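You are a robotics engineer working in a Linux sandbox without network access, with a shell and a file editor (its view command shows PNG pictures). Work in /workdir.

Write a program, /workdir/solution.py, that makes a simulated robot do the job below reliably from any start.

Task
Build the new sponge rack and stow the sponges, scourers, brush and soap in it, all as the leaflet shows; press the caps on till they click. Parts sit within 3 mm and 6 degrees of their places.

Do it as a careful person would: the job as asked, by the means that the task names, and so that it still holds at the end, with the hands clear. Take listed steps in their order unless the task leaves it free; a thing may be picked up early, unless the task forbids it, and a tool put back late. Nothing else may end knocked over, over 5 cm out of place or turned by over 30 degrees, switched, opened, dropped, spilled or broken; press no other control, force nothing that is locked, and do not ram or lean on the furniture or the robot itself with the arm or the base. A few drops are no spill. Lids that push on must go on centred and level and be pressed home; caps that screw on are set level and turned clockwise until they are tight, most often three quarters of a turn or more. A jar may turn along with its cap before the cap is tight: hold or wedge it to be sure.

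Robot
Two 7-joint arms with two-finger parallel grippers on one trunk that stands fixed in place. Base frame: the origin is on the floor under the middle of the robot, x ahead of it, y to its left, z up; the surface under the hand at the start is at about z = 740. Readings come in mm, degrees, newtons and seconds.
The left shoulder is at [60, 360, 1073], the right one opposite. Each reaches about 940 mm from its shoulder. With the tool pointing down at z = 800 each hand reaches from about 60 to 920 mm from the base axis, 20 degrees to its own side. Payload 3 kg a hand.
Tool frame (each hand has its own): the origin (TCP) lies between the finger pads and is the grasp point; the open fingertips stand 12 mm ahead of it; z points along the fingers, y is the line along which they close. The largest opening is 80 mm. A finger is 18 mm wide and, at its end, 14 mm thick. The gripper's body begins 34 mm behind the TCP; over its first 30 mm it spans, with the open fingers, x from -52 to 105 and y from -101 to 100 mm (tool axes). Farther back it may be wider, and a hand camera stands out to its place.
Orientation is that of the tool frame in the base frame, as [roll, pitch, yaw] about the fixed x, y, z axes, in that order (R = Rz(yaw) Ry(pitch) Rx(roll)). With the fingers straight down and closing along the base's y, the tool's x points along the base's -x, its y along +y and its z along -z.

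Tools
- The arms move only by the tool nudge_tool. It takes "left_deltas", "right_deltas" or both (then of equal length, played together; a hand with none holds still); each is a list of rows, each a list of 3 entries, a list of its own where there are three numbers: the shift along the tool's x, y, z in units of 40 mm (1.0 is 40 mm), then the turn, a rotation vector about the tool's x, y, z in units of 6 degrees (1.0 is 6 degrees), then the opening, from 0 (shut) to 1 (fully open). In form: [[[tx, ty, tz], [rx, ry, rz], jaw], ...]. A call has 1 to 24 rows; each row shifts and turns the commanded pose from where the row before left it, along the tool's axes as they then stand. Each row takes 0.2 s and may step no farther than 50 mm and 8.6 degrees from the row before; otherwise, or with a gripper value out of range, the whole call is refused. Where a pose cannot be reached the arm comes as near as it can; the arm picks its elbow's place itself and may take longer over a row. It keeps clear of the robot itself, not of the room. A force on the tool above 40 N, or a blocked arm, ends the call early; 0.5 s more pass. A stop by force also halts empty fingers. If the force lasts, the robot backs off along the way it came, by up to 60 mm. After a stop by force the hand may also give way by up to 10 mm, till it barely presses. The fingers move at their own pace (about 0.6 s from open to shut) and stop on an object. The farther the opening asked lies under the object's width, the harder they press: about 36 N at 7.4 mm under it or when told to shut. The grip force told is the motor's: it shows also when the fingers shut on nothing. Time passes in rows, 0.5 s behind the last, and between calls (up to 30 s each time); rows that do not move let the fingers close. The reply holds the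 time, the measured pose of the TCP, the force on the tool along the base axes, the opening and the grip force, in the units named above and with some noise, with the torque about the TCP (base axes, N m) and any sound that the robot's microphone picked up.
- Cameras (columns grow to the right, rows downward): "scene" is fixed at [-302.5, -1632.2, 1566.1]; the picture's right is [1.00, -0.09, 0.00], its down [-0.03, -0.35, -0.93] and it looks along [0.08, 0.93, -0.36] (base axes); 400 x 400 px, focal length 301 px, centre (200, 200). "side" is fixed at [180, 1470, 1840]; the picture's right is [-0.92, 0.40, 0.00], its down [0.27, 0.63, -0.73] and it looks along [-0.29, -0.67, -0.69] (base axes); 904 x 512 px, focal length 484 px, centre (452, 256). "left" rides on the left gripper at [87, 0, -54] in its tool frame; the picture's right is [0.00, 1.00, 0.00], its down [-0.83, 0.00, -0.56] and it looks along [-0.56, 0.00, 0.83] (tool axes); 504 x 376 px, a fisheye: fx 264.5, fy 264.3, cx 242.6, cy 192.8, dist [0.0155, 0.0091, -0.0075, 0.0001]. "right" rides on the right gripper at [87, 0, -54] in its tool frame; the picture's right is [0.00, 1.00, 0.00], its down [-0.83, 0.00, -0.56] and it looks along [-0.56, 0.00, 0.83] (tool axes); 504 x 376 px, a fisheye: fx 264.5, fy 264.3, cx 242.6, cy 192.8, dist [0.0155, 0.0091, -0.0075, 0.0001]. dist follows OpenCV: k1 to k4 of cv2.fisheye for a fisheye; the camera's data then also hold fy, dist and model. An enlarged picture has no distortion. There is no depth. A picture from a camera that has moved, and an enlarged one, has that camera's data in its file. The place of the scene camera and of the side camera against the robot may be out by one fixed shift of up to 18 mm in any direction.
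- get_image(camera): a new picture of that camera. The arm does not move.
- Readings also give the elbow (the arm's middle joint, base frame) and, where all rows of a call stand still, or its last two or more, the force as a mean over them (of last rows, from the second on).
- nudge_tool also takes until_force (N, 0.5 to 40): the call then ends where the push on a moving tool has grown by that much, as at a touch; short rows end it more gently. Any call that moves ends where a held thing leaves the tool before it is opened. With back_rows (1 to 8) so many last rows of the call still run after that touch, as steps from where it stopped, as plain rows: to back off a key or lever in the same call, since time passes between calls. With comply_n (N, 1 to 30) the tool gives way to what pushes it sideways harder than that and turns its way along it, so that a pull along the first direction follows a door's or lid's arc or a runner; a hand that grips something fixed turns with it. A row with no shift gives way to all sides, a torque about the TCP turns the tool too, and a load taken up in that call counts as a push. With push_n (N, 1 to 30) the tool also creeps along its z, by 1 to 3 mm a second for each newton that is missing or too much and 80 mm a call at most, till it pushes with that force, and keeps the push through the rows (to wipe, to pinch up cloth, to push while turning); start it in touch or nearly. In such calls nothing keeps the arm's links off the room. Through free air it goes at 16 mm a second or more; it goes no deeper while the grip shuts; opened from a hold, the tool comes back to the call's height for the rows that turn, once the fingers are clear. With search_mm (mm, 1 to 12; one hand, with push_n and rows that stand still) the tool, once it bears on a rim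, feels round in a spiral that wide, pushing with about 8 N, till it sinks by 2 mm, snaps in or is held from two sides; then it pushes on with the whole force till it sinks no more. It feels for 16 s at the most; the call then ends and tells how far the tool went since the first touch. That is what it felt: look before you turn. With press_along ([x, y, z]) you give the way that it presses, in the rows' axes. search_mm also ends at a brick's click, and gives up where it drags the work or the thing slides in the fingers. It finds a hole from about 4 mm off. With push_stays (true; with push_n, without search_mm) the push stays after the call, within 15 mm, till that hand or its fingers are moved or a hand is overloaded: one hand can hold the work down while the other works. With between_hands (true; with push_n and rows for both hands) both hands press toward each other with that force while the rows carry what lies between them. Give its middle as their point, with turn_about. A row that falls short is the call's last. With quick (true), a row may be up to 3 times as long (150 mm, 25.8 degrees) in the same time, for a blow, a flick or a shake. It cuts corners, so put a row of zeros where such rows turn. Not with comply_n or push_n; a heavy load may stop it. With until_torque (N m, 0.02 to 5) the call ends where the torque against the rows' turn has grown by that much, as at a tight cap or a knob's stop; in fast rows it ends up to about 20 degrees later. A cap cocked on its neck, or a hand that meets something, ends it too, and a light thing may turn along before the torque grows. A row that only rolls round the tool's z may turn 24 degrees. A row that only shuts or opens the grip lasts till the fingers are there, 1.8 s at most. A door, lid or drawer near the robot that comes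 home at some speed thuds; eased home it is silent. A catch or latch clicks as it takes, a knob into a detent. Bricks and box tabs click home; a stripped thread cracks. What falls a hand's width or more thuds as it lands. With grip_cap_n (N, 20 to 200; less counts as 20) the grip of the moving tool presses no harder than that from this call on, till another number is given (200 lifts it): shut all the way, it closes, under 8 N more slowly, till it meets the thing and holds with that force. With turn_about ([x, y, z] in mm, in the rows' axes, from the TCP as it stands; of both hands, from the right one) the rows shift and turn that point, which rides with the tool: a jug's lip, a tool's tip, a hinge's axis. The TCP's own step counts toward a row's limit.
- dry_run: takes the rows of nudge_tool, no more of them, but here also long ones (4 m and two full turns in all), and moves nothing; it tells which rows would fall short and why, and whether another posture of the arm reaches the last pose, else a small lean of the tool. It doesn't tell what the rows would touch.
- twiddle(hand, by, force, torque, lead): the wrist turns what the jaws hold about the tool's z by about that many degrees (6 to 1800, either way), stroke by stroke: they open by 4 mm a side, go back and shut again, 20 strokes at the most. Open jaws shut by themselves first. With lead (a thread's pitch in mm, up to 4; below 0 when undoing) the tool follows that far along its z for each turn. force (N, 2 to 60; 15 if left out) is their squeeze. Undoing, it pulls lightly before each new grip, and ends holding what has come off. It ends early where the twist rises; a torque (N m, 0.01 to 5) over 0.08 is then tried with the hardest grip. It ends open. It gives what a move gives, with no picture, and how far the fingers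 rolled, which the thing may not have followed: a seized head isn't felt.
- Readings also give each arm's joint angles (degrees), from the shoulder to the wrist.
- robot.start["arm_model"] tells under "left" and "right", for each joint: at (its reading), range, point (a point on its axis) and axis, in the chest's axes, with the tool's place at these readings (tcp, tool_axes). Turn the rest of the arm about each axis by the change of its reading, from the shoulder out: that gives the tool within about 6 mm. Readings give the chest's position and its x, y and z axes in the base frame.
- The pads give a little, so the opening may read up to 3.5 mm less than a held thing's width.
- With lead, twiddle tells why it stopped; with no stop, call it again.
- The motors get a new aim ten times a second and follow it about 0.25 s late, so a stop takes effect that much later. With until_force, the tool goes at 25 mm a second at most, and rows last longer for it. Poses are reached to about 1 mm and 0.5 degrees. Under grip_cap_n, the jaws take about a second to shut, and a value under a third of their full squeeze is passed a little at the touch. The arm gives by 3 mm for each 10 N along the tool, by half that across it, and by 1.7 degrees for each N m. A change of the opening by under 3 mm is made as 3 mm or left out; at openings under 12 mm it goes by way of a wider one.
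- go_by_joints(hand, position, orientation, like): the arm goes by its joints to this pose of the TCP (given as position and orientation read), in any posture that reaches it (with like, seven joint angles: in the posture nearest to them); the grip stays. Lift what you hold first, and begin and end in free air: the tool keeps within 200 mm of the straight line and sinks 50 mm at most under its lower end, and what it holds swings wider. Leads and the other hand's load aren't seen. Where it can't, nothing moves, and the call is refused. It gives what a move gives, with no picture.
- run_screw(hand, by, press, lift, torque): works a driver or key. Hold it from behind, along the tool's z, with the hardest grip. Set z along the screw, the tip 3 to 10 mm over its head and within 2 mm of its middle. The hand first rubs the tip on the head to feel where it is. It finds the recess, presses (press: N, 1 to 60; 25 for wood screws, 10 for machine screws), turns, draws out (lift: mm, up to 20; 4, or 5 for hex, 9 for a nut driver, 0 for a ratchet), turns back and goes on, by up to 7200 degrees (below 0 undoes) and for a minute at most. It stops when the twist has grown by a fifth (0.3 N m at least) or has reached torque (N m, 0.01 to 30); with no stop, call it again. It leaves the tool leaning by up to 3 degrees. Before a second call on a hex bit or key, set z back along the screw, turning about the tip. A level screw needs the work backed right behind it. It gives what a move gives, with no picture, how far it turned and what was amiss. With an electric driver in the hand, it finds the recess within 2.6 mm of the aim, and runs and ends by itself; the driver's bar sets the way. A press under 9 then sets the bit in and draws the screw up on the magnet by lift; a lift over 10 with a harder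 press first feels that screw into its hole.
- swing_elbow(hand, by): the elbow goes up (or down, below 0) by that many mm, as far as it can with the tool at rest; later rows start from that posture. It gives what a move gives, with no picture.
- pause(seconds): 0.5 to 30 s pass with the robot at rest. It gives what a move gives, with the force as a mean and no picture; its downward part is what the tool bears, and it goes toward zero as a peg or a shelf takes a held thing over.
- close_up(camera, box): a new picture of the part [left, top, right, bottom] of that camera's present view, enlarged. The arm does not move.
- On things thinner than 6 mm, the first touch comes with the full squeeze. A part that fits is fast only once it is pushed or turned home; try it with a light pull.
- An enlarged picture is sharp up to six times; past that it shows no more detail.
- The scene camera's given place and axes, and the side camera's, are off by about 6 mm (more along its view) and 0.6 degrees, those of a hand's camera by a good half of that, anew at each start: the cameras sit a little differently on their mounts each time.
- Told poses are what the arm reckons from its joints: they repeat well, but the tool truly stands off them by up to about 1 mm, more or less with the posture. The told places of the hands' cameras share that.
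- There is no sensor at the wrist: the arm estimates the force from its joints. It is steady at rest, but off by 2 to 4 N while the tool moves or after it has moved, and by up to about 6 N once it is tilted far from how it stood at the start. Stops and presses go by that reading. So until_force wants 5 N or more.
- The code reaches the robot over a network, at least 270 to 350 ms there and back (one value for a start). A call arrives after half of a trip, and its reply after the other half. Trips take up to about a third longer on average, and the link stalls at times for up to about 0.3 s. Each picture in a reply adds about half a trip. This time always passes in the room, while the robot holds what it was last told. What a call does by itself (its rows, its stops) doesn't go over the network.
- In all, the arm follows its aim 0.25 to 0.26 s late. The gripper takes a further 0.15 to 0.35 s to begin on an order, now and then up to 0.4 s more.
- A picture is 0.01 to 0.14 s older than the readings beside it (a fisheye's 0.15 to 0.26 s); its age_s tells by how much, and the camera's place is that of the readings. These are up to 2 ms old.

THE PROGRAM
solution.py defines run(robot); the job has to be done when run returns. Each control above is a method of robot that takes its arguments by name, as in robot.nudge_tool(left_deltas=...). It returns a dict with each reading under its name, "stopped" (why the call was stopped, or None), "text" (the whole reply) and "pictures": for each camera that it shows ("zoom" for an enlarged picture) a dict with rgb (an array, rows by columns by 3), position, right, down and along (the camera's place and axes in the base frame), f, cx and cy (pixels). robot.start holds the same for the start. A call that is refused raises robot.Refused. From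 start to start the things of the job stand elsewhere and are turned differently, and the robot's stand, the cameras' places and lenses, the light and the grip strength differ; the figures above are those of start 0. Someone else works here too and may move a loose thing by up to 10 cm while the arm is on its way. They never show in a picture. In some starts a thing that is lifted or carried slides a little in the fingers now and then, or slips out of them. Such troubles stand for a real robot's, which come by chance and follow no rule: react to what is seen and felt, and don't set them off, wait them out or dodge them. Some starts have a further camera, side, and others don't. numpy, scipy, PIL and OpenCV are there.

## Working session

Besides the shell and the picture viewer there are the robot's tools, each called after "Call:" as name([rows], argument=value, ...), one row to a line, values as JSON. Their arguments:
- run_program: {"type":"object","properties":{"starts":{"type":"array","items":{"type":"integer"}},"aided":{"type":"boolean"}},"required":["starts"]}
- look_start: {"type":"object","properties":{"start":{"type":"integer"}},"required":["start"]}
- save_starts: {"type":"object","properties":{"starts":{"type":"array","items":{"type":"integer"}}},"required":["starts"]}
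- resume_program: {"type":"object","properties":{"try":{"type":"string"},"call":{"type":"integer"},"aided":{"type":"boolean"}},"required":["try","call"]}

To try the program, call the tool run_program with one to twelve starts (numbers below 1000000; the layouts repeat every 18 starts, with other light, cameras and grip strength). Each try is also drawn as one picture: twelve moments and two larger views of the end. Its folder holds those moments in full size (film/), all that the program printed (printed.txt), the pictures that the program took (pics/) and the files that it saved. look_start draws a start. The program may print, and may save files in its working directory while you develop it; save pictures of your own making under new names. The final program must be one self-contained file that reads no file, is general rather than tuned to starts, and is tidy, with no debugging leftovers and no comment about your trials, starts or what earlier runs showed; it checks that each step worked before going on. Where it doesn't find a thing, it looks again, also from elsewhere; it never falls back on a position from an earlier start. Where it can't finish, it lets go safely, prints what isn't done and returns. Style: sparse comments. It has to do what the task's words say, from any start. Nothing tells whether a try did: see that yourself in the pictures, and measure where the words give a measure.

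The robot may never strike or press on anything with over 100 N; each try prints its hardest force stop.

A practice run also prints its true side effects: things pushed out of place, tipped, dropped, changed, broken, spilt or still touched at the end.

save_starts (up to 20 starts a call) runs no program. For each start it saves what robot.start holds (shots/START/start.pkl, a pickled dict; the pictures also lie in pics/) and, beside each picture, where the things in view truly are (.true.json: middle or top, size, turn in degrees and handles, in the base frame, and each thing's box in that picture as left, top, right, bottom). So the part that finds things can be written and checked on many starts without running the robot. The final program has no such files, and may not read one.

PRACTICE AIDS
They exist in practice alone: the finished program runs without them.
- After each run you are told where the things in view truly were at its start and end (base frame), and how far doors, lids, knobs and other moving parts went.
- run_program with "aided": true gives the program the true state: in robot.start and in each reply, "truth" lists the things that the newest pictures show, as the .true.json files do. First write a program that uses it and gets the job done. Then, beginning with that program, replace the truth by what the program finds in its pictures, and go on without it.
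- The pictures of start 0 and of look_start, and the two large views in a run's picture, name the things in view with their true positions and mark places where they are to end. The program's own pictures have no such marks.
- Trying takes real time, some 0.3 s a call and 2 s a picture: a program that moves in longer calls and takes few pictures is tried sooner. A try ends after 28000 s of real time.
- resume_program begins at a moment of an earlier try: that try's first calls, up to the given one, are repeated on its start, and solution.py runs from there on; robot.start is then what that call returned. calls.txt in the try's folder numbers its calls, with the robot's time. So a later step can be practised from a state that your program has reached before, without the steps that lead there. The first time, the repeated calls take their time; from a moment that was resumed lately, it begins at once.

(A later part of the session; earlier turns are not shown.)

Call:
run_program(starts=[0,13], aided=true)

```text
start 0: the program ran to its end; ended at 95 s after 57 calls; force stops 0; side effects: none; picture: runs/009_start0/film.png
truly, at the start (base frame, mm): rack base middle [569.0, 144.0, 753.0], turned -86.0 degrees; drip pan middle [357.0, 83.0, 758.0], turned 89.0 degrees; sponge basket middle [481.0, 395.0, 765.0], turned -3.0 degrees; brush basket middle [458.0, 589.0, 764.0], turned -164.0 degrees; short post middle [456.0, 195.0, 786.0], turned -90.0 degrees; tall post middle [456.0, 255.0, 804.0], turned -90.0 degrees; short post middle [456.0, 105.0, 786.0], turned -90.0 degrees; tall post middle [456.0, 45.0, 804.0], turned -90.0 degrees; yellow dish sponge middle [450.0, -100.0, 764.0], turned -87.0 degrees; green dish sponge middle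 [540.0, -220.0, 764.0], turned -92.0 degrees; red dish sponge middle [450.0, -220.0, 762.0], turned -88.0 degrees; blue dish sponge middle [540.0, -100.0, 761.0], turned -93.0 degrees; soap dispenser middle [688.0, -190.0, 791.0], turned 93.0 degrees; pot brush middle [326.0, -251.0, 773.0], turned 157.0 degrees; wire scourer middle [622.0, -66.0, 767.0], turned -147.0 degrees; wire scourer middle [715.0, -111.0, 757.0], turned -147.0 degrees
truly, at the end (base frame, mm): rack base middle [569.0, 144.0, 753.0], turned -86.0 degrees; drip pan middle [357.0, 83.0, 758.0], turned 89.0 degrees; sponge basket middle [481.0, 395.0, 765.0], turned -3.0 degrees; brush basket middle [458.0, 589.0, 764.0], turned -164.0 degrees; short post middle [456.0, 195.0, 786.0], turned -90.0 degrees; tall post middle [456.0, 255.0, 804.0], turned -90.0 degrees; short post middle [456.0, 105.0, 786.0], turned -90.0 degrees; tall post middle [456.0, 45.0, 804.0], turned -90.0 degrees; yellow dish sponge middle [450.0, -100.0, 764.0], turned -87.0 degrees; green dish sponge middle [540.0, -220.0, 764.0], turned -92.0 degrees; red dish sponge middle [450.0, -220.0, 762.0], turned -88.0 degrees; blue dish sponge middle [540.0, -100.0, 761.0], turned -93.0 degrees; soap dispenser middle [688.0, -190.0, 791.0], turned 93.0 degrees; pot brush middle [326.0, -251.0, 773.0], turned 157.0 degrees; wire scourer middle [622.0, -66.0, 767.0], turned -147.0 degrees; wire scourer middle [715.0, -111.0, 757.0], turned -147.0 degrees
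r [0, 0, 0, 0, 0, 0, 0] [-22, -35, -17, 146, -10, 68, 8] [1.  0.3]
l [0, 0, 1, 0, 0, 0, 0] [12, 31, 8, 74, 7, 107, 20] [0.9 0.1]
l [2, 0, -2, 0, 0, 0, 0] [7, 0, 10, 133, -4, 50, -50] [0.3 0.3]
l [0, 0, 0, 0, 0, 0, 0] [20, 9, 11, 122, 3, 48, 98] [1.1 0.2]
l [-1, 0, 1, 0, 0, 0, 0] [16, -2, 11, 141, 0, 39, 27] [0.3 0.2]
l [2, 0, -2, 0, 0, 0, 0] [12, 8, 13, 127, -30, 44, -83] [0.6 0.2]
l [1, 0, -2, 0, 1, 0, 0] [19, 31, 6, 91, -6, 87, -3] [0.8 0.4]
l [2, 0, -2, 0, 1, 0, 0] [24, 23, 12, 105, -32, 78, -40] [0.7 0.3]
l [0, 0, 1, 0, 0, 0, 0] [-22, -35, -16, 146, -10, 68, 8] [1.2 0.5]
no route
no route
r [-1, 0, 1, 0, 0, 0, 0] [27, 24, 17, 99, -10, 61, -22] [0.9 0.2]
r [-4, 0, 4, 0, -2, 0, 1] [42, 27, 8, 101, -6, 52, 54] [0.8 0.4]
r [5, -1, -7, 1, 4, -2, -2] [33, 40, 21, 79, -34, 71, -67] [1.1 0.2]
no route
no route
['stopped', 'text', 'right hand would fall short', 'truth', 'pictures']
right hand would fall short: row 3 (row 3: joint 2, 7 at its end (1 is at the shoulder); short by 398.0 mm and 3.0 degrees; no clear posture reaches the last pose from here)
every row is in reach

start 13: the program ran to its end; ended at 94 s after 52 calls; force stops 0; side effects: none; picture: runs/009_start13/film.png
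truly, at the start (base frame, mm): rack base middle [630.0, 113.0, 753.0], turned -89.0 degrees; drip pan middle [433.0, 109.0, 758.0], turned -92.0 degrees; sponge basket middle [570.0, 347.0, 765.0], turned 0.0 degrees; brush basket middle [596.0, 538.0, 765.0], turned 35.0 degrees; short post middle [508.0, 152.0, 786.0], turned -92.0 degrees; tall post middle [510.0, 212.0, 804.0], turned -92.0 degrees; short post middle [505.0, 62.0, 786.0], turned -92.0 degrees; tall post middle [503.0, 2.0, 804.0], turned -92.0 degrees; yellow dish sponge middle [475.0, -172.0, 764.0], turned 159.0 degrees; green dish sponge middle [590.0, -270.0, 764.0], turned -92.0 degrees; red dish sponge middle [435.0, -274.0, 762.0], turned -174.0 degrees; blue dish sponge middle [590.0, -150.0, 761.0], turned -93.0 degrees; soap dispenser middle [743.0, -153.0, 791.0], turned 120.0 degrees; pot brush middle [376.0, -202.0, 773.0], turned 150.0 degrees; wire scourer middle [672.0, -226.0, 767.0], turned -94.0 degrees; wire scourer middle [750.0, -300.0, 757.0], turned 147.0 degrees
truly, at the end (base frame, mm): rack base middle [630.0, 113.0, 753.0], turned -89.0 degrees; drip pan middle [433.0, 109.0, 758.0], turned -92.0 degrees; sponge basket middle [570.0, 347.0, 765.0], turned 0.0 degrees; brush basket middle [596.0, 538.0, 765.0], turned 35.0 degrees; short post middle [508.0, 152.0, 786.0], turned -92.0 degrees; tall post middle [510.0, 212.0, 804.0], turned -92.0 degrees; short post middle [505.0, 62.0, 786.0], turned -92.0 degrees; tall post middle [503.0, 2.0, 804.0], turned -92.0 degrees; yellow dish sponge middle [475.0, -172.0, 764.0], turned 159.0 degrees; green dish sponge middle [590.0, -270.0, 764.0], turned -92.0 degrees; red dish sponge middle [435.0, -274.0, 762.0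], turned -174.0 degrees; blue dish sponge middle [590.0, -150.0, 761.0], turned -93.0 degrees; soap dispenser middle [743.0, -153.0, 791.0], turned 120.0 degrees; pot brush middle [376.0, -202.0, 773.0], turned 150.0 degrees; wire scourer middle [672.0, -226.0, 767.0], turned -94.0 degrees; wire scourer middle [750.0, -300.0, 757.0], turned 147.0 degrees
r [0, 0, 0, 0, 0, 0, 0] [-21, -35, -18, 146, -11, 68, 9] [0.8 0.2]
no route
l [2, 0, -2, 0, 1, 0, 0] [8, 11, 11, 118, -7, 54, -48] [0.8 0.2]
l [-5, 0, 5, 0, -2, 0, 2] [28, 19, 2, 107, 4, 53, 97] [0.6 0.1]
l [-6, 0, 6, 0, -1, 0, 1] [20, 9, 7, 128, -2, 43, 28] [0.4 0.2]
l [4, 0, -4, 0, 1, -1, -1] [12, 19, 15, 112, -31, 50, -84] [0.4 0.2]
l [1, 0, -2, 0, 1, 0, -1] [22, 46, 5, 67, -6, 97, -4] [0.6 0.2]
l [2, 0, -3, 0, 1, 0, -1] [28, 34, 9, 86, -32, 84, -43] [0.6 0.2]
l [-1, 0, 1, 0, 0, 0, 0] [-22, -35, -17, 146, -10, 68, 8] [1.2 0.1]
no route
no route
r [-1, 0, 1, 0, -1, 0, 0] [26, 29, 13, 92, -10, 64, -28] [0.3 0.3]
r [-4, 0, 4, 0, -2, 0, 1] [41, 30, 4, 96, -4, 54, 47] [0.7 0.3]
r [5, -1, -7, 1, 5, -2, -2] [32, 43, 17, 72, -33, 70, -74] [0.9 0.1]
no route
no route
['stopped', 'text', 'right hand would fall short', 'truth', 'pictures']
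right hand would fall short: row 3 (row 3: joint 2, 7 at its end (1 is at the shoulder); short by 396.0 mm and 0.0 degrees; no clear posture reaches the last pose from here)
every row is in reach
```

```bash
cd /workdir; ls; ls src ex runs; cat build.py; cat src/a_geom.py src/b_vision.py
```

```text
M0L.npy
base_x.py
build.py
dev.py
ex
mont.py
pics
rect.py
runs
shots
solution.py
src
start0
t1.py
t2.py
tr.py
v
ex:
e1.py

runs:
002_start0
003_start0
004_start0
005_start0
006_start0
006_start1
006_start10
006_start11
006_start2
006_start3
006_start4
006_start5
006_start6
006_start7
006_start8
006_start9
007_start0
008_start0
009_start0
009_start13

src:
a_geom.py
b_vision.py
c_shapes.py
d_arm.py
import glob,sys
src=''.join(open(f).read() for f in sorted(glob.glob('/workdir/src/[a-y]_*.py')))
src+=open(sys.argv[1]).read() if len(sys.argv)>1 else open('/workdir/src/z_run.py').read()
open('/workdir/solution.py','w').write(src); compile(src,'s','exec')
import itertools
from dataclasses import dataclass, field

import cv2
import numpy as np
from scipy import ndimage
from scipy.spatial import ConvexHull
from scipy.spatial.transform import Rotation

X, Y, Z = np.eye(3)


class Trouble(Exception):
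    """A step did not work out; it may be tried again."""


# ---------------------------------------------------------------- poses (4 x 4, mm, degrees)

def frame(axes=None, at=(0, 0, 0)):
    pose = np.eye(4)
    if axes is not None:
        pose[:3, :3] = axes
    pose[:3, 3] = at
    return pose


def shift(x=0.0, y=0.0, z=0.0):
    return frame(at=(x, y, z))


def turn(axis, degrees=1.0):
    return frame(cv2.Rodrigues(np.radians(np.multiply(axis, degrees, dtype=float)))[0])


def flat(x, y, z, yaw=0.0):
    return shift(x, y, z) @ turn(Z, yaw)


def inverse(pose):
    return frame(pose[:3, :3].T, -pose[:3, :3].T @ pose[:3, 3])


def apply(pose, points):
    return np.asarray(points, float) @ pose[:3, :3].T + pose[:3, 3]


def norm(v):
    return np.linalg.norm(v, axis=-1)


def unit(v):
    return v / np.maximum(norm(v), 1e-9)[..., None]


def rotvec(axes):
    return Rotation.from_matrix(axes[:3, :3]).as_rotvec(degrees=True)


def gap(a, b):
    """Distance and angle between two poses."""
    return norm(a[:3, 3] - b[:3, 3]), norm(rotvec(a[:3, :3] @ b[:3, :3].T))


def angle(a, b):
    return np.degrees(np.arccos(np.clip(unit(a) @ unit(b), -1, 1)))


def heading(v):
    return np.degrees(np.arctan2(v[1], v[0]))


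def wrap(degrees, period=360):
    return (degrees + period / 2) % period - period / 2


def swing(a, b):
    """The least turn that takes direction a to b."""
    axis = np.cross(a, b)
    return turn(unit(axis) if norm(axis) > 1e-6 else unit(np.cross(a, [0.6, 0.8, 0.1])), angle(a, b))


def varied(pose, v):
    """The pose shifted by v[:3] and turned by v[3:], along its own axes."""
    return pose @ shift(*v[:3]) @ turn(v[3:])


def raised(pose, height):
    return shift(z=height) @ pose


def tool_down(at, yaw=0.0, lean=0.0):
    """Fingers down, the camera looking along yaw; lean swings the fingers that way."""
    return flat(*at, yaw) @ turn(Y, 180 - lean)


# ---------------------------------------------------------------- pictures and edge fitting

def _contrast(a, b):
    return (a - b) / (a + b + 20)


CUES = {
    'dark': lambda r, g, b: -0.4 * np.log(r + g + b + 60),
    'light': lambda r, g, b: 0.6 * np.log(r + g + b + 60),
    'red': lambda r, g, b: _contrast(r, np.maximum(g, b)),
    'green': lambda r, g, b: _contrast(g, np.maximum(r, b)),
    'blue': lambda r, g, b: _contrast(b, np.maximum(r, g)),
    'yellow': lambda r, g, b: _contrast(np.minimum(r, g), b),
    'teal': lambda r, g, b: _contrast(np.minimum(g, b), r),
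    'wood': lambda r, g, b: _contrast(r, b),
}


class View:
    """An enlarged (pinhole) picture of a hand's camera."""

    def __init__(self, picture, mount, fingers=()):
        self.rgb = picture['rgb']
        self.f = picture['f']
        self.centre = np.array([picture['cx'], picture['cy']]) - 0.5
        axes = Rotation.from_matrix(np.column_stack([picture[k] for k in ('right', 'down', 'along')]))
        self.told = frame(axes.as_matrix(), picture['position'])
        self.mount = mount
        self.cues = {}
        self.free = np.ones(self.rgb.shape[:2], np.uint8)
        for corners in fingers:
            self.hide(corners)

    @property
    def pose(self):
        return self.told @ self.mount

    @property
    def eye(self):
        return self.pose[:3, 3]

    def project(self, points, pose=None):
        local = apply(inverse(self.pose if pose is None else pose), points)
        return local[..., :2] / np.maximum(local[..., 2:], 1.0) * self.f + self.centre

    def on_plane(self, pixels, z):
        pixels = np.asarray(pixels, float)
        rays = np.concatenate([(pixels - self.centre) / self.f, np.ones_like(pixels[..., :1])], -1)
        rays = rays @ self.pose[:3, :3].T
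        return self.eye + rays * (z - self.eye[2]) / np.minimum(rays[..., 2:], -1e-3)

    def scale(self, point):
        """Pixels to the millimetre."""
        return self.f / max((point - self.eye) @ self.pose[:3, 2], 20)

    def hide(self, corners):
        """Leaves out what a convex body covers."""
        hull = cv2.convexHull(np.clip(self.project(corners), -9000, 9000).astype(np.int32))
        cv2.fillConvexPoly(self.free, hull, 0)

    def shows(self, pixels):
        return sample(self.free, pixels, cv2.INTER_NEAREST) > 0

    def cue(self, name):
        if name not in self.cues:
            rgb = cv2.GaussianBlur(self.rgb.astype(np.float32), (0, 0), 0.8)
            if name == 'edge':
                self.cues[name] = 0.5 * np.log(rgb + 20)
            elif name == 'grain':
                light = np.log(self.rgb.sum(2, dtype=np.float32) + 60)
                self.cues[name] = grain(light, self.scale(np.array([*self.eye[:2], TABLE])))
            else:
                self.cues[name] = CUES[name](*rgb.transpose(2, 0, 1))
        return self.cues[name]


def grain(light, scale):
    """Fine texture that runs every way, as on wire wool."""
    fine = cv2.GaussianBlur(light, (0, 0), 0.4 + 0.15 * scale)
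    gx, gy = (cv2.Scharr(fine, cv2.CV_32F, *d) / 32 for d in ((1, 0), (0, 1)))
    xx, yy, xy = (cv2.GaussianBlur(m, (0, 0), 1 + 0.7 * scale) for m in (gx * gx, gy * gy, gx * gy))
    return np.sqrt(np.maximum((xx + yy) / 2 - np.hypot((xx - yy) / 2, xy), 0)) * (3 + 2 * scale)


def sample(image, pixels, how=cv2.INTER_LINEAR, border=cv2.BORDER_CONSTANT):
    spots = np.asarray(pixels, np.float32).reshape(-1, 2)
    padded = np.zeros((len(spots) // 1024 + 1, 1024, 2), np.float32)
    padded.reshape(-1, 2)[:len(spots)] = spots
    values = cv2.remap(image, padded, None, how, borderMode=border)
    return values.reshape(-1, *image.shape[2:])[:len(spots)].reshape(np.shape(pixels)[:-1] + image.shape[2:])


class Shape:
    """What of a thing makes edges: outlines of convex bodies, rims and wires."""

    def __init__(self):
        self.points = np.zeros((0, 3))
        self.parts = []

    def _add(self, points, kind, cue, facing=None):
        self.parts.append((len(self.points) + np.arange(len(points)), kind, cue, facing))
        self.points = np.vstack([self.points, points])
        return self

    def body(self, points, cue='edge'):
        return self._add(points, 'body', cue)

    def rim(self, points, facing=None, cue='edge'):
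        """A line that shows from the side it faces; its cue lies on its left."""
        return self._add(points, 'rim', cue, facing)

    def edges(self, view, pose, spacing):
        """Spots on the visible edges, as (vertex, vertex, share), their cues and their normals."""
        pixels = view.project(apply(pose, self.points))
        towards = inverse(pose)[:3] @ [*view.eye, 1]
        hulls = {k: ids[cv2.convexHull(np.float32(pixels[ids]), clockwise=True, returnPoints=False)[:, 0]]
                 for k, (ids, kind, _, _) in enumerate(self.parts) if kind == 'body'}
        found = []
        for k, (ids, kind, cue, facing) in enumerate(self.parts):
            if cue is None or (facing is not None and unit(towards - self.points[ids[0]]) @ facing < 0.15):
                continue
            line = np.append(hulls[k], hulls[k][0]) if kind == 'body' else ids
            steps = np.diff(pixels[line], axis=0)
            length = np.append(0, np.cumsum(norm(steps) + 1e-9))
            at = np.arange(spacing / 2, length[-1], max(spacing, length[-1] / 400))
            i = np.searchsorted(length, at) - 1
            share = (at - length[i]) / (length[i + 1] - length[i])
            spots = pixels[line[i]] + steps[i] * share[:, None]
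            keep = view.shows(spots)
            for other, hull in hulls.items():
                if other != k and kind == 'body':
                    keep &= ~inside(pixels[hull], spots)
            normal = unit(steps[i])[:, ::-1] * [-1, 1]
            if keep.any():
                found.append((line[i][keep], line[i + 1][keep], share[keep], cue, normal[keep]))
        return found


def inside(hull, spots):
    sides = unit(np.roll(hull, -1, 0) - hull)[:, ::-1] * [-1, 1]
    return (spots @ sides.T - (sides * hull).sum(1)).max(1, initial=-1e9) < 1.5


def edge_strength(view, cue, spots, normals, offsets):
    """How strong an edge of that cue lies at each offset along the normals."""
    along = normals[:, ::-1] * [1, -1]
    grid = spots[:, None] + normals[:, None] * np.append(offsets[0] - 1, np.append(offsets, offsets[-1] + 1))[:, None]
    profile = sum(sample(view.cue(cue), grid + along[:, None] * k, border=cv2.BORDER_REPLICATE)
                  for k in (-3, -1.5, 0, 1.5, 3)) / 5
    fall = profile[:, :-2] - profile[:, 2:]
    fall = norm(fall) / 1.7 if cue == 'edge' else np.maximum(fall, 0)
    return fall * view.shows(grid[:, 1:-1])


def match_edges(shape, pose, view, reach, spacing=7):
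    """For spots on the shape's edges, the picture's edge within reach (mm)."""
    points = apply(pose, shape.points)
    scale = view.scale(points.mean(0))
    span = int(np.ceil(reach * scale)) + 2
    offsets = np.arange(-span, span + 1.0)
    found = []
    for a, b, share, cue, normals in shape.edges(view, pose, spacing):
        ends = view.project(points[a]), view.project(points[b])
        spots = ends[0] + (ends[1] - ends[0]) * share[:, None]
        strength = edge_strength(view, cue, spots, normals, offsets)
        middle = strength[:, 1:-1]
        peaks = middle * (middle >= strength[:, :-2]) * (middle > strength[:, 2:])
        k = (np.sqrt(peaks) * np.exp(-(offsets[1:-1] / span) ** 2)).argmax(1)
        low, top, high = (strength[np.arange(len(k)), k + d] for d in range(3))
        offset = offsets[k + 1] + np.clip((high - low) / (4 * top - 2 * low - 2 * high + 1e-9), -0.5, 0.5)
        weight = np.clip(peaks[np.arange(len(k)), k] / 0.04 - 0.15, 0, 1)
        found.append((a, b, share, normals, spots + normals * offset[:, None], weight))
    return (view, scale, *map(np.concatenate, zip(*found))) if found else None


def misfits(match, points, camera=None):
    """The distances (mm) of matched edges from the shape's edges."""
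    view, scale, a, b, share, normals, targets, _ = match
    first, second = view.project(points[a], camera), view.project(points[b], camera)
    return ((first + (second - first) * share[:, None] - targets) * normals).sum(1) / scale


def solve(residuals, weights, start, spread, tolerance):
    """Robust least squares; spread says how far each number is likely to be from zero."""
    v = np.array(start, float)
    free = np.flatnonzero(spread)
    prior = np.diag(1 / np.asarray(spread, float)[free] ** 2)
    r = residuals(v)
    jacobian = np.column_stack([(residuals(v + 0.01 * step) - r) / 0.01 for step in np.eye(len(v))[free]])
    step = np.zeros(len(free))
    for _ in range(6):
        w = weights / (1 + ((r + jacobian @ step) / tolerance) ** 2) ** 1.5 / (0.5 + 4 * tolerance) ** 2
        weighted = jacobian.T * w
        step = -np.linalg.solve(weighted @ jacobian + prior, weighted @ r + prior @ v[free])
    v[free] += step
    return v


def fit(shape, pose, views, spread, reach=4.0, finest=0.5):
    """Draws the pose onto the edges in the views. Gives it and the share of its edges that agree."""
    v = np.zeros(6)
    for near in np.geomspace(reach, finest, 6):
        matches = [m for m in (match_edges(shape, varied(pose, v), view, near) for view in views) if m]
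        if not matches:
            return pose, 0.0
        weights = np.concatenate([m[-1] for m in matches])

        def residuals(u):
            points = apply(varied(pose, u), shape.points)
            return np.concatenate([misfits(m, points) for m in matches])

        v = solve(residuals, weights, v, spread, near / 2)
    return varied(pose, v), float(np.mean(weights * (abs(residuals(v)) < finest)))
```

```bash
cd /workdir; cat src/c_shapes.py src/d_arm.py; cat dev.py; cat t1.py; cat t2.py
```

```text
TABLE = 740.0

def ring(radius, z, n=48):
    t = np.linspace(0, 2 * np.pi, n + 1)
    return np.column_stack([radius * np.cos(t), radius * np.sin(t), np.full(n + 1, float(z))])


def lathe(*profile):
    return np.vstack([ring(r, z) for r, z in profile])


def oblong(a, b, corner, z):
    """A closed line round a rectangle of half sides a and b."""
    arcs = ring(corner, z, 24)
    sides = ((1, 1), (-1, 1), (-1, -1), (1, -1))
    line = np.vstack([arcs[6 * k:6 * k + 7] + [i * (a - corner), j * (b - corner), 0] for k, (i, j) in enumerate(sides)])
    return np.vstack([line, line[:1]])


def box(xs, ys, zs):
    return np.array(list(itertools.product(xs, ys, zs)), float)
# ---------------------------------------------------------------- the arms

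OPEN = 80.0
CAMERA = frame(np.column_stack([Y, [-0.8276, 0, -0.5613], [-0.5613, 0, 0.8276]]), (87, 0, -54))
PICTURE = np.array([504, 376])
HAND = [((-25, 25), (-103, 103), (-112, -34)), ((-53, -24), (-19, 19), (-84, -43)),
        ((25, 80), (-12, 12), (-98, -66)), ((74, 100), (-23, 23), (-84, -46)), ((100, 115), (-23, 23), (-78, -52)),
        ((-47, 47), (-47, 47), (-280, -107)), ((-20, 20), (-103, 103), (-160, -107))]


def finger_boxes(opening):
    parts = ((9, 0, 14, -6, 12), (10, 8, 20, -15, -6), (11, 12, 26, -36, -15))
    return [((-x, x), sorted((s * (opening / 2 + y0), s * (opening / 2 + y1))), (z0, z1))
            for s in (1, -1) for x, y0, y1, z0, z1 in parts]


class Arm:
    def __init__(self, robot, side):
        self.robot, self.side = robot, side
        self.sign = 1 if side == 'left' else -1
        model = robot.start['arm_model'][side]
        chest = frame(np.transpose(robot.start['chest axes']), robot.start['chest position'])
        self.zero, self.limits = np.array(model['at']), np.array(model['range'])
        self.pivots = apply(chest, model['point'])
        self.axes = np.array(model['axis']) @ chest[:3, :3].T
        self.tcp = chest @ frame(np.transpose(model['tool_axes']), model['tcp'])
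        self.shoulder = self.pivots[0]
        self.lens = robot.start['pictures'][side]
        self.mount = np.eye(4)
        self.read(robot.start)
        self.aim = self.pose.copy()
        self.jaw = self.width
        self.held = None

    def read(self, reply):
        get = lambda name: reply[f'{self.side}_{name}']
        self.pose = frame(Rotation.from_euler('xyz', get('orientation'), degrees=True).as_matrix(), get('position'))
        self.force, self.width = np.array(get('force')), get('width')
        self.joints = np.array(get('joint angles'))
        self.reply = reply

    def chain(self, joints):
        """The tool's pose, and each joint's pivot and axis."""
        pose, pivots, axes = np.eye(4), np.empty((7, 3)), np.empty((7, 3))
        for k, by in enumerate(joints - self.zero):
            pivots[k], axes[k] = pose[:3, :3] @ self.pivots[k] + pose[:3, 3], pose[:3, :3] @ self.axes[k]
            step = turn(self.axes[k], by)
            step[:3, 3] = self.pivots[k] - step[:3, :3] @ self.pivots[k]
            pose = pose @ step
        return pose @ self.tcp, pivots, axes

    def reach(self, goal, joints, rounds=8, margin=5):
        """Joint angles for the goal, found from these on, or None."""
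        low, high = self.limits[:, 0] + margin, self.limits[:, 1] - margin
        low[3] += 18
        for k in range(rounds):
            pose, pivots, axes = self.chain(joints)
            error = np.append((goal[:3, 3] - pose[:3, 3]) / 300, np.radians(rotvec(goal[:3, :3] @ pose[:3, :3].T)))
            if k and norm(error) < 0.004:
                return joints
            jacobian = np.vstack([np.cross(axes, pose[:3, 3] - pivots).T / 300, axes.T])
            pseudo = jacobian.T @ np.linalg.inv(jacobian @ jacobian.T + 1e-4 * np.eye(6))
            ease = (np.eye(7) - pseudo @ jacobian) @ ((self.zero - joints) * [1, 1, 1, 1, 1, 1, 0] * (0.1 if k < rounds / 4 else 0))
            step = np.degrees(pseudo @ error) + ease
            joints = np.clip(joints + step / max(1, abs(step).max() / 20), low, high)
        return None

    def balls(self, joints):
        """Centres and radii of balls that hold the wrist and the forearm."""
        _, pivots, axes = self.chain(joints)
        wrist, elbow = pivots[5], pivots[3]
        centres = [wrist + axes[5] * k for k in (-55, 0, 55)] + [wrist + (elbow - wrist) * k for k in (0.3, 0.6, 1)]
        return np.array(centres), np.array([66, 72, 66, 85, 75, 75])

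    def send(self, poses, **options):
        """Plays the poses as rows; tells whether all of them ran."""
        for k in range(0, len(poses), 24):
            rows = []
            for pose in poses[k:k + 24]:
                step = inverse(self.aim) @ pose
                rows.append([(step[:3, 3] / 40).tolist(), (rotvec(step) / 6).tolist(), self.jaw / OPEN])
                self.aim = pose
            self.read(self.robot.nudge_tool(**{f'{self.side}_deltas': rows}, **options))
            if self.reply['stopped']:
                self.aim = self.pose.copy()
                return False
        return True

    def follow(self, poses, stride=30.0, **options):
        rows = [row for a, b in zip([self.aim] + poses, poses) for row in between(a, b, stride)]
        return self.send(rows, **options)

    def go(self, *poses, stride=30.0):
        """Moves through free air and makes sure of getting there."""
        poses = list(poses)
        for _ in range(3):
            if not self.follow(poses, stride):
                raise Trouble(f'the {self.side} arm was stopped: {self.reply["stopped"]}')
            far, twisted = gap(self.pose, self.aim)
            if far < 1.3 and twisted < 0.6:
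                return
            self.aim, poses = self.pose.copy(), poses[-1:]
        if far > 3 or twisted > 2:
            raise Trouble(f'the {self.side} arm fell short')

    def rest(self, rows=2):
        self.send([self.aim] * rows)

    def grip(self, opening, force=200):
        self.jaw = float(np.clip(opening, 0, OPEN))
        self.send([self.aim] * 3, grip_cap_n=force)

    def look(self, points, margin=8.0):
        """An enlarged picture of the place where the points are, or None if it is out of sight."""
        camera = self.pose @ CAMERA @ self.mount
        local = apply(inverse(camera), points)
        sideways = norm(local[:, :2]) + 1e-9
        off = np.arctan2(sideways, local[:, 2])
        bent = off * (1 + np.polyval([*self.lens['dist'][::-1], 0], off ** 2))
        pixels = local[:, :2] * (bent / sideways * self.lens['f'])[:, None] + [self.lens['cx'], self.lens['cy']]
        pad = margin * self.lens['f'] / norm(local).min()
        low, high = pixels.min(0) - pad, pixels.max(0) + pad
        grow = np.maximum(60 - (high - low), 0) / 2
        low, high = (np.clip(corner, 8, PICTURE - 8).round() for corner in (low - grow, high + grow))
        if (high - low).min() < 30:
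            return None
        picture = self.robot.close_up(camera=self.side, box=[int(n) for n in (*low, *high)])['pictures']['zoom']
        view = View(picture, self.mount)
        tool = view.told @ inverse(CAMERA)
        for xs, ys, zs in finger_boxes(self.width) + [((-25, 25), (-60, 60), (-50, -34))]:
            view.hide(apply(tool, box(np.add(xs, (-1, 1)), np.add(ys, (-1, 1)), np.add(zs, (-1, 1)))))
        return view


def between(a, b, stride, twist=7.0):
    far, twisted = gap(a, b)
    count = int(max(1, np.ceil(far / stride - 0.01), np.ceil(twisted / twist - 0.01)))
    spin = rotvec(inverse(a) @ b)
    return [frame((a @ turn(spin * t))[:3, :3], a[:3, 3] + (b - a)[:3, 3] * t) for t in np.arange(1, count + 1) / count]


def sweep(a, b, pivot, long_way):
    """Poses from a to b on an arc round the pivot, turning about the vertical the short or the long way."""
    x, y, z, w = Rotation.from_matrix(b[:3, :3] @ a[:3, :3].T).as_quat()
    yaw = wrap(2 * np.degrees(np.arctan2(z, w)))
    yaw -= long_way * np.copysign(360, yaw)
    tilt = rotvec(inverse(a) @ turn(Z, -yaw) @ b)
    ends = [np.array([norm((p[:3, 3] - pivot)[:2]), heading(p[:3, 3] - pivot), p[2, 3]]) for p in (a, b)]
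    count = int(max(1, np.ceil(gap(a, b)[0] / 27), np.ceil(np.hypot(yaw, norm(tilt)) / 6.8)))
    poses = []
    for t in np.arange(1, count + 1) / count:
        radius, bearing, height = ends[0] + (ends[1] - ends[0]) * t
        at = apply(flat(*pivot[:2], height, bearing), radius * X)
        poses.append(frame((turn(Z, yaw * t) @ a @ turn(tilt * t))[:3, :3], at))
    return poses


class Space:
    """What is in the arms' way, as a cloud of points above the worktop."""

    def __init__(self, clouds):
        self.points = np.vstack([np.zeros((0, 3)), *clouds])

    def room(self, tool, opening, load=None):
        """The clearance (mm) of the fingers, and of the hand with its load."""
        local = apply(inverse(tool), self.points[abs(self.points - tool[:3, 3]).max(1) < 260])
        clearances = []
        for boxes in finger_boxes(opening), HAND + ([load] if load is not None else []):
            least = 30.0
            for sides in np.array(boxes, float):
                middle, half = sides.mean(1), (sides[:, 1] - sides[:, 0]) / 2
                least = min(least, tool[2, :3] @ middle + tool[2, 3] - abs(tool[2, :3]) @ half - TABLE)
                out = (abs(local - middle) - half).max(1, initial=-1e9)
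                least = min(least, out.min(initial=30))
            clearances.append(least)
        return clearances

    def spares(self, arm, joints):
        centres, radii = arm.balls(joints)
        for centre, radius in zip(centres, radii):
            if centre[2] - radius < TABLE + 15:
                return False
            near = self.points[self.points[:, 2] > centre[2] - radius - 8]
            if norm(near - centre).min(initial=1e9) < radius + 8:
                return False
        return True

    def trace(self, arm, joints, poses):
        """The joint angles after following the poses, or None if the arm can't."""
        for pose in poses:
            joints = arm.reach(pose, joints)
            if joints is None or not self.spares(arm, joints):
                return None
        return joints

    def route(self, arm, start, joints, goal, opening, load=None):
        """A clear way from start to goal, up, across and down. Gives its poses and the last joint angles."""
        floor = min(start[2, 3], goal[2, 3])
        for long_way in (False, True):
            for height in floor + np.array([0, 40, 80, 120, 170, 230, 300]):
                a, b = (raised(p, max(height - p[2, 3], 0)) for p in (start, goal))
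                across = sweep(a, b, arm.shoulder, long_way)
                poses = between(start, a, 30) + across + between(b, goal, 30)
                needed = min(12, *self.room(start, opening, load), *self.room(goal, opening, load)) - 1
                if any(min(self.room(p, opening, load)) < needed for p in poses):
                    continue
                end = self.trace(arm, joints, poses)
                if end is not None:
                    return poses, end
                if Space([]).trace(arm, joints, poses) is None:
                    break
        return None


import glob,pickle,json,os,sys
for _f in sorted(glob.glob('/workdir/src/[a-y]_*.py')): exec(compile(open(_f).read(),_f,'exec'))
from PIL import Image
def load(f): return pickle.load(open(f,'rb'))
def tile(ims,out='v/a.png',cols=4,scale=1):
    ims=[cv2.resize(i,None,fx=scale,fy=scale,interpolation=cv2.INTER_AREA) for i in ims]
    w=max(i.shape[1] for i in ims);h=max(i.shape[0] for i in ims)
    M=np.zeros((h*((len(ims)+cols-1)//cols),w*cols,3),np.uint8)
    for k,i in enumerate(ims): M[(k//cols)*h:(k//cols)*h+i.shape[0],(k%cols)*w:(k%cols)*w+i.shape[1]]=i
    Image.fromarray(M).save(out)
def draw(view,items,label='',spacing=4):
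    im=np.clip(255*(view.rgb/230.)**0.8,0,255).astype(np.uint8)
    for shape,pose in items:
        P=apply(pose,shape.points)
        for a,b,s,cue,n in shape.edges(view,pose,spacing):
            p,q=view.project(P[a]),view.project(P[b])
            for u in p+(q-p)*s[:,None]: im[int(np.clip(round(u[1]),0,im.shape[0]-1)),int(np.clip(round(u[0]),0,im.shape[1]-1))]=(255,0,60)
    cv2.putText(im,label,(3,14),0,.5,(255,255,0)); return im
def show(p): return np.round([*p[:3,3],heading(p[:3,0]),angle(p[:3,2],Z)],2).tolist()
def fitdims(make,x0,spread,views,mount=None,reaches=(4,3,2,1.5,1,.7,.5,.4,.3,.3)):
    """make(x)->(shape,pose); with mount also fits the camera"""
    x0=np.array(x0,float); n=len(x0); v=np.zeros(n+6); m0=views[0].mount.copy()
    sp=list(spread)+([4,4,4,.5,.5,.5] if mount else [0]*6)
    for near in reaches:
        ms=[m for m in (match_edges(s,p,w,near,5) for s,p in [make(x0+v[:n])] for w in views) if m]
        W=np.concatenate([m[-1] for m in ms])
        def res(u):
            s,p=make(x0+u[:n]); P=apply(p,s.points)
            return np.concatenate([misfits(m,P,m[0].told@varied(m0,u[n:]) if mount else None) for m in ms])
        v=solve(res,W,v,sp,near/2)
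        if mount: views[0].mount[:]=varied(m0,v[n:])
    r=res(v); print('rms',np.sqrt(np.average(np.minimum(r,.6)**2,weights=W)).round(3),'inl',np.mean(W*(abs(r)<.4)).round(2),'mount',v[n:].round(2))
    return x0+v[:n]
exec(open('dev.py').read())
M=np.load('M0L.npy')
names=['005_start0/base','005_start0/baseL','005_start0/baseR','005_start0/posts','005_start0/postsL','005_start0/postsR','005_start0/sockL','007_start0/so','006_start0/L1','007_start0/tp','007_start0/sp2','007_start0/tp2']
V=[View(load(f'runs/{f}.pkl'),M) for f in names]
def rib(cx,cy,a,b,z0,z1): return np.vstack([oblong(a,b,.8,z0),oblong(a,b,.8,z1-.8),oblong(a-.7,b-.7,.3,z1)])+[cx,cy,0]
def make(x):
    s=Shape(); px,py,yaw,zp,zr,ex,ea,eb,sx,sy,sa,sb,ta,tb,zt,zs,r1,r2,r3=x
    for i in(1,-1):
        s.body(rib(i*ex,0,ea,eb,zp,zr),'dark')
        for j in(1,-1): s.body(rib(i*sx,j*sy,sa,sb,zp,zr),'dark')
        for r in (r1,r2): s.rim(ring(r,zs)+[i*134,0,0],Z)
        s.rim(ring(r3,zs-(r2-r3))+[i*134,0,0],Z)
    s.body(box((-ta,ta),(-55,-55+tb),(zp,zt)),'teal')
    s.rim(oblong(150,55,.3,zp),Z)
    return s,flat(px,py,740,yaw)
x=[568.19,144.58,-86.16,7,13,114,1.7,30,80,45.8,20,1.7,40,5.5,13.7,27,12.5,10.3,8.5]
x=fitdims(make,x,[5,5,2]+[0]*16,V,mount=True,reaches=(5,5,4,4,3,3,2,1,.5))
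print(x[:3],M[:3,3],rotvec(M))
s,p=make(x)
for n,v in zip(names,V):
    q,a=fit(s,p,[v],[5,5,0,0,0,.3],5,.4); print(n,(q-p)[:2,3].round(2),round(a,2),v.f,v.centre,v.told[:3,3])
exec(open('dev.py').read())
M=np.load('M0L.npy')
VV=lambda ns,M=M:[View(load(f'runs/{f}.pkl'),M) for f in ns]
ims=[]
def post(x):
    px,py,h1,h2,r1,r2,c=x
    s=Shape().body(lathe((r1,12),(r1,h1-.5))).body(lathe((r2,h1),(r2,h2-c),(r2-c,h2))).rim(ring(r2-c,h2),Z).rim(ring(r1-.5,h1),Z)
    return s,flat(px,py,750)
V=VV(['007_start0/sp','007_start0/sp2','005_start0/postsL']); x=fitdims(post,[456,195,40,72,8,5,1.5],[2,2,2,2,.3,.3,.3],V,reaches=(2,2,1.5,1,.7,.5,.4,.3)); print('short',x.round(2)); ims+=[draw(V[1],[post(x)])]
V=VV(['007_start0/tp','007_start0/tp2','005_start0/postsL']); x=fitdims(post,[456,255,84,108,8,5,1.5],[2,2,2,2,.3,.3,.3],V,reaches=(2,2,1.5,1,.7,.5,.4,.3)); print('tall',x.round(2)); ims+=[draw(V[1],[post(x)])]
def basket(x):
    px,py,yaw,a,b,zr,zt,zb,ro,ri,w=x
    s=Shape()
    for i in(1,-1):
        s.body(lathe((ro,zb),(ro,zt))+[i*134,0,0]).rim(ring(ri,zt)+[i*134,0,0],Z)
        s.body(np.vstack([ring(w,t,12)[:,[2,0,1]] for t in(-108,108)])+[0,i*b,zr],'light')
        s.body(np.vstack([ring(w,t,12)[:,[0,2,1]] for t in(-38,38)])+[i*a,0,zr],'light')
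    return s,flat(px,py,750,yaw)
V=VV(['005_start0/'+n for n in 'sb1 sb2 sbs1 sbs2 sb sbs'.split()]); x=fitdims(basket,[481,395,-3,116,46,28.5,28,16,9.5,5.6,1.5],[2,2,1,1,1,1,3,3,.3,.3,.1],V,reaches=(2,2,1.5,1,.7,.5,.4,.3)); print('basket',x.round(2)); ims+=[draw(v,[basket(x)]) for v in V[:4]+V[5:]]
def pan(x):
    px,py,yaw,a,b,c,t=x
    return Shape().rim(oblong(a,b,c,16),Z).rim(oblong(a-t,b-t,c-t,16),Z),flat(px,py,750,yaw)
V=VV(['005_start0/pan','005_start0/posts','006_start0/L1']); x=fitdims(pan,[357,83,89,110,42,9,2],[2,2,1,1,1,2,1],V,reaches=(2,2,1.5,1,.7,.5,.4)); print('pan',x.round(2)); ims+=[draw(V[0],[pan(x)])]
tile(ims)
```

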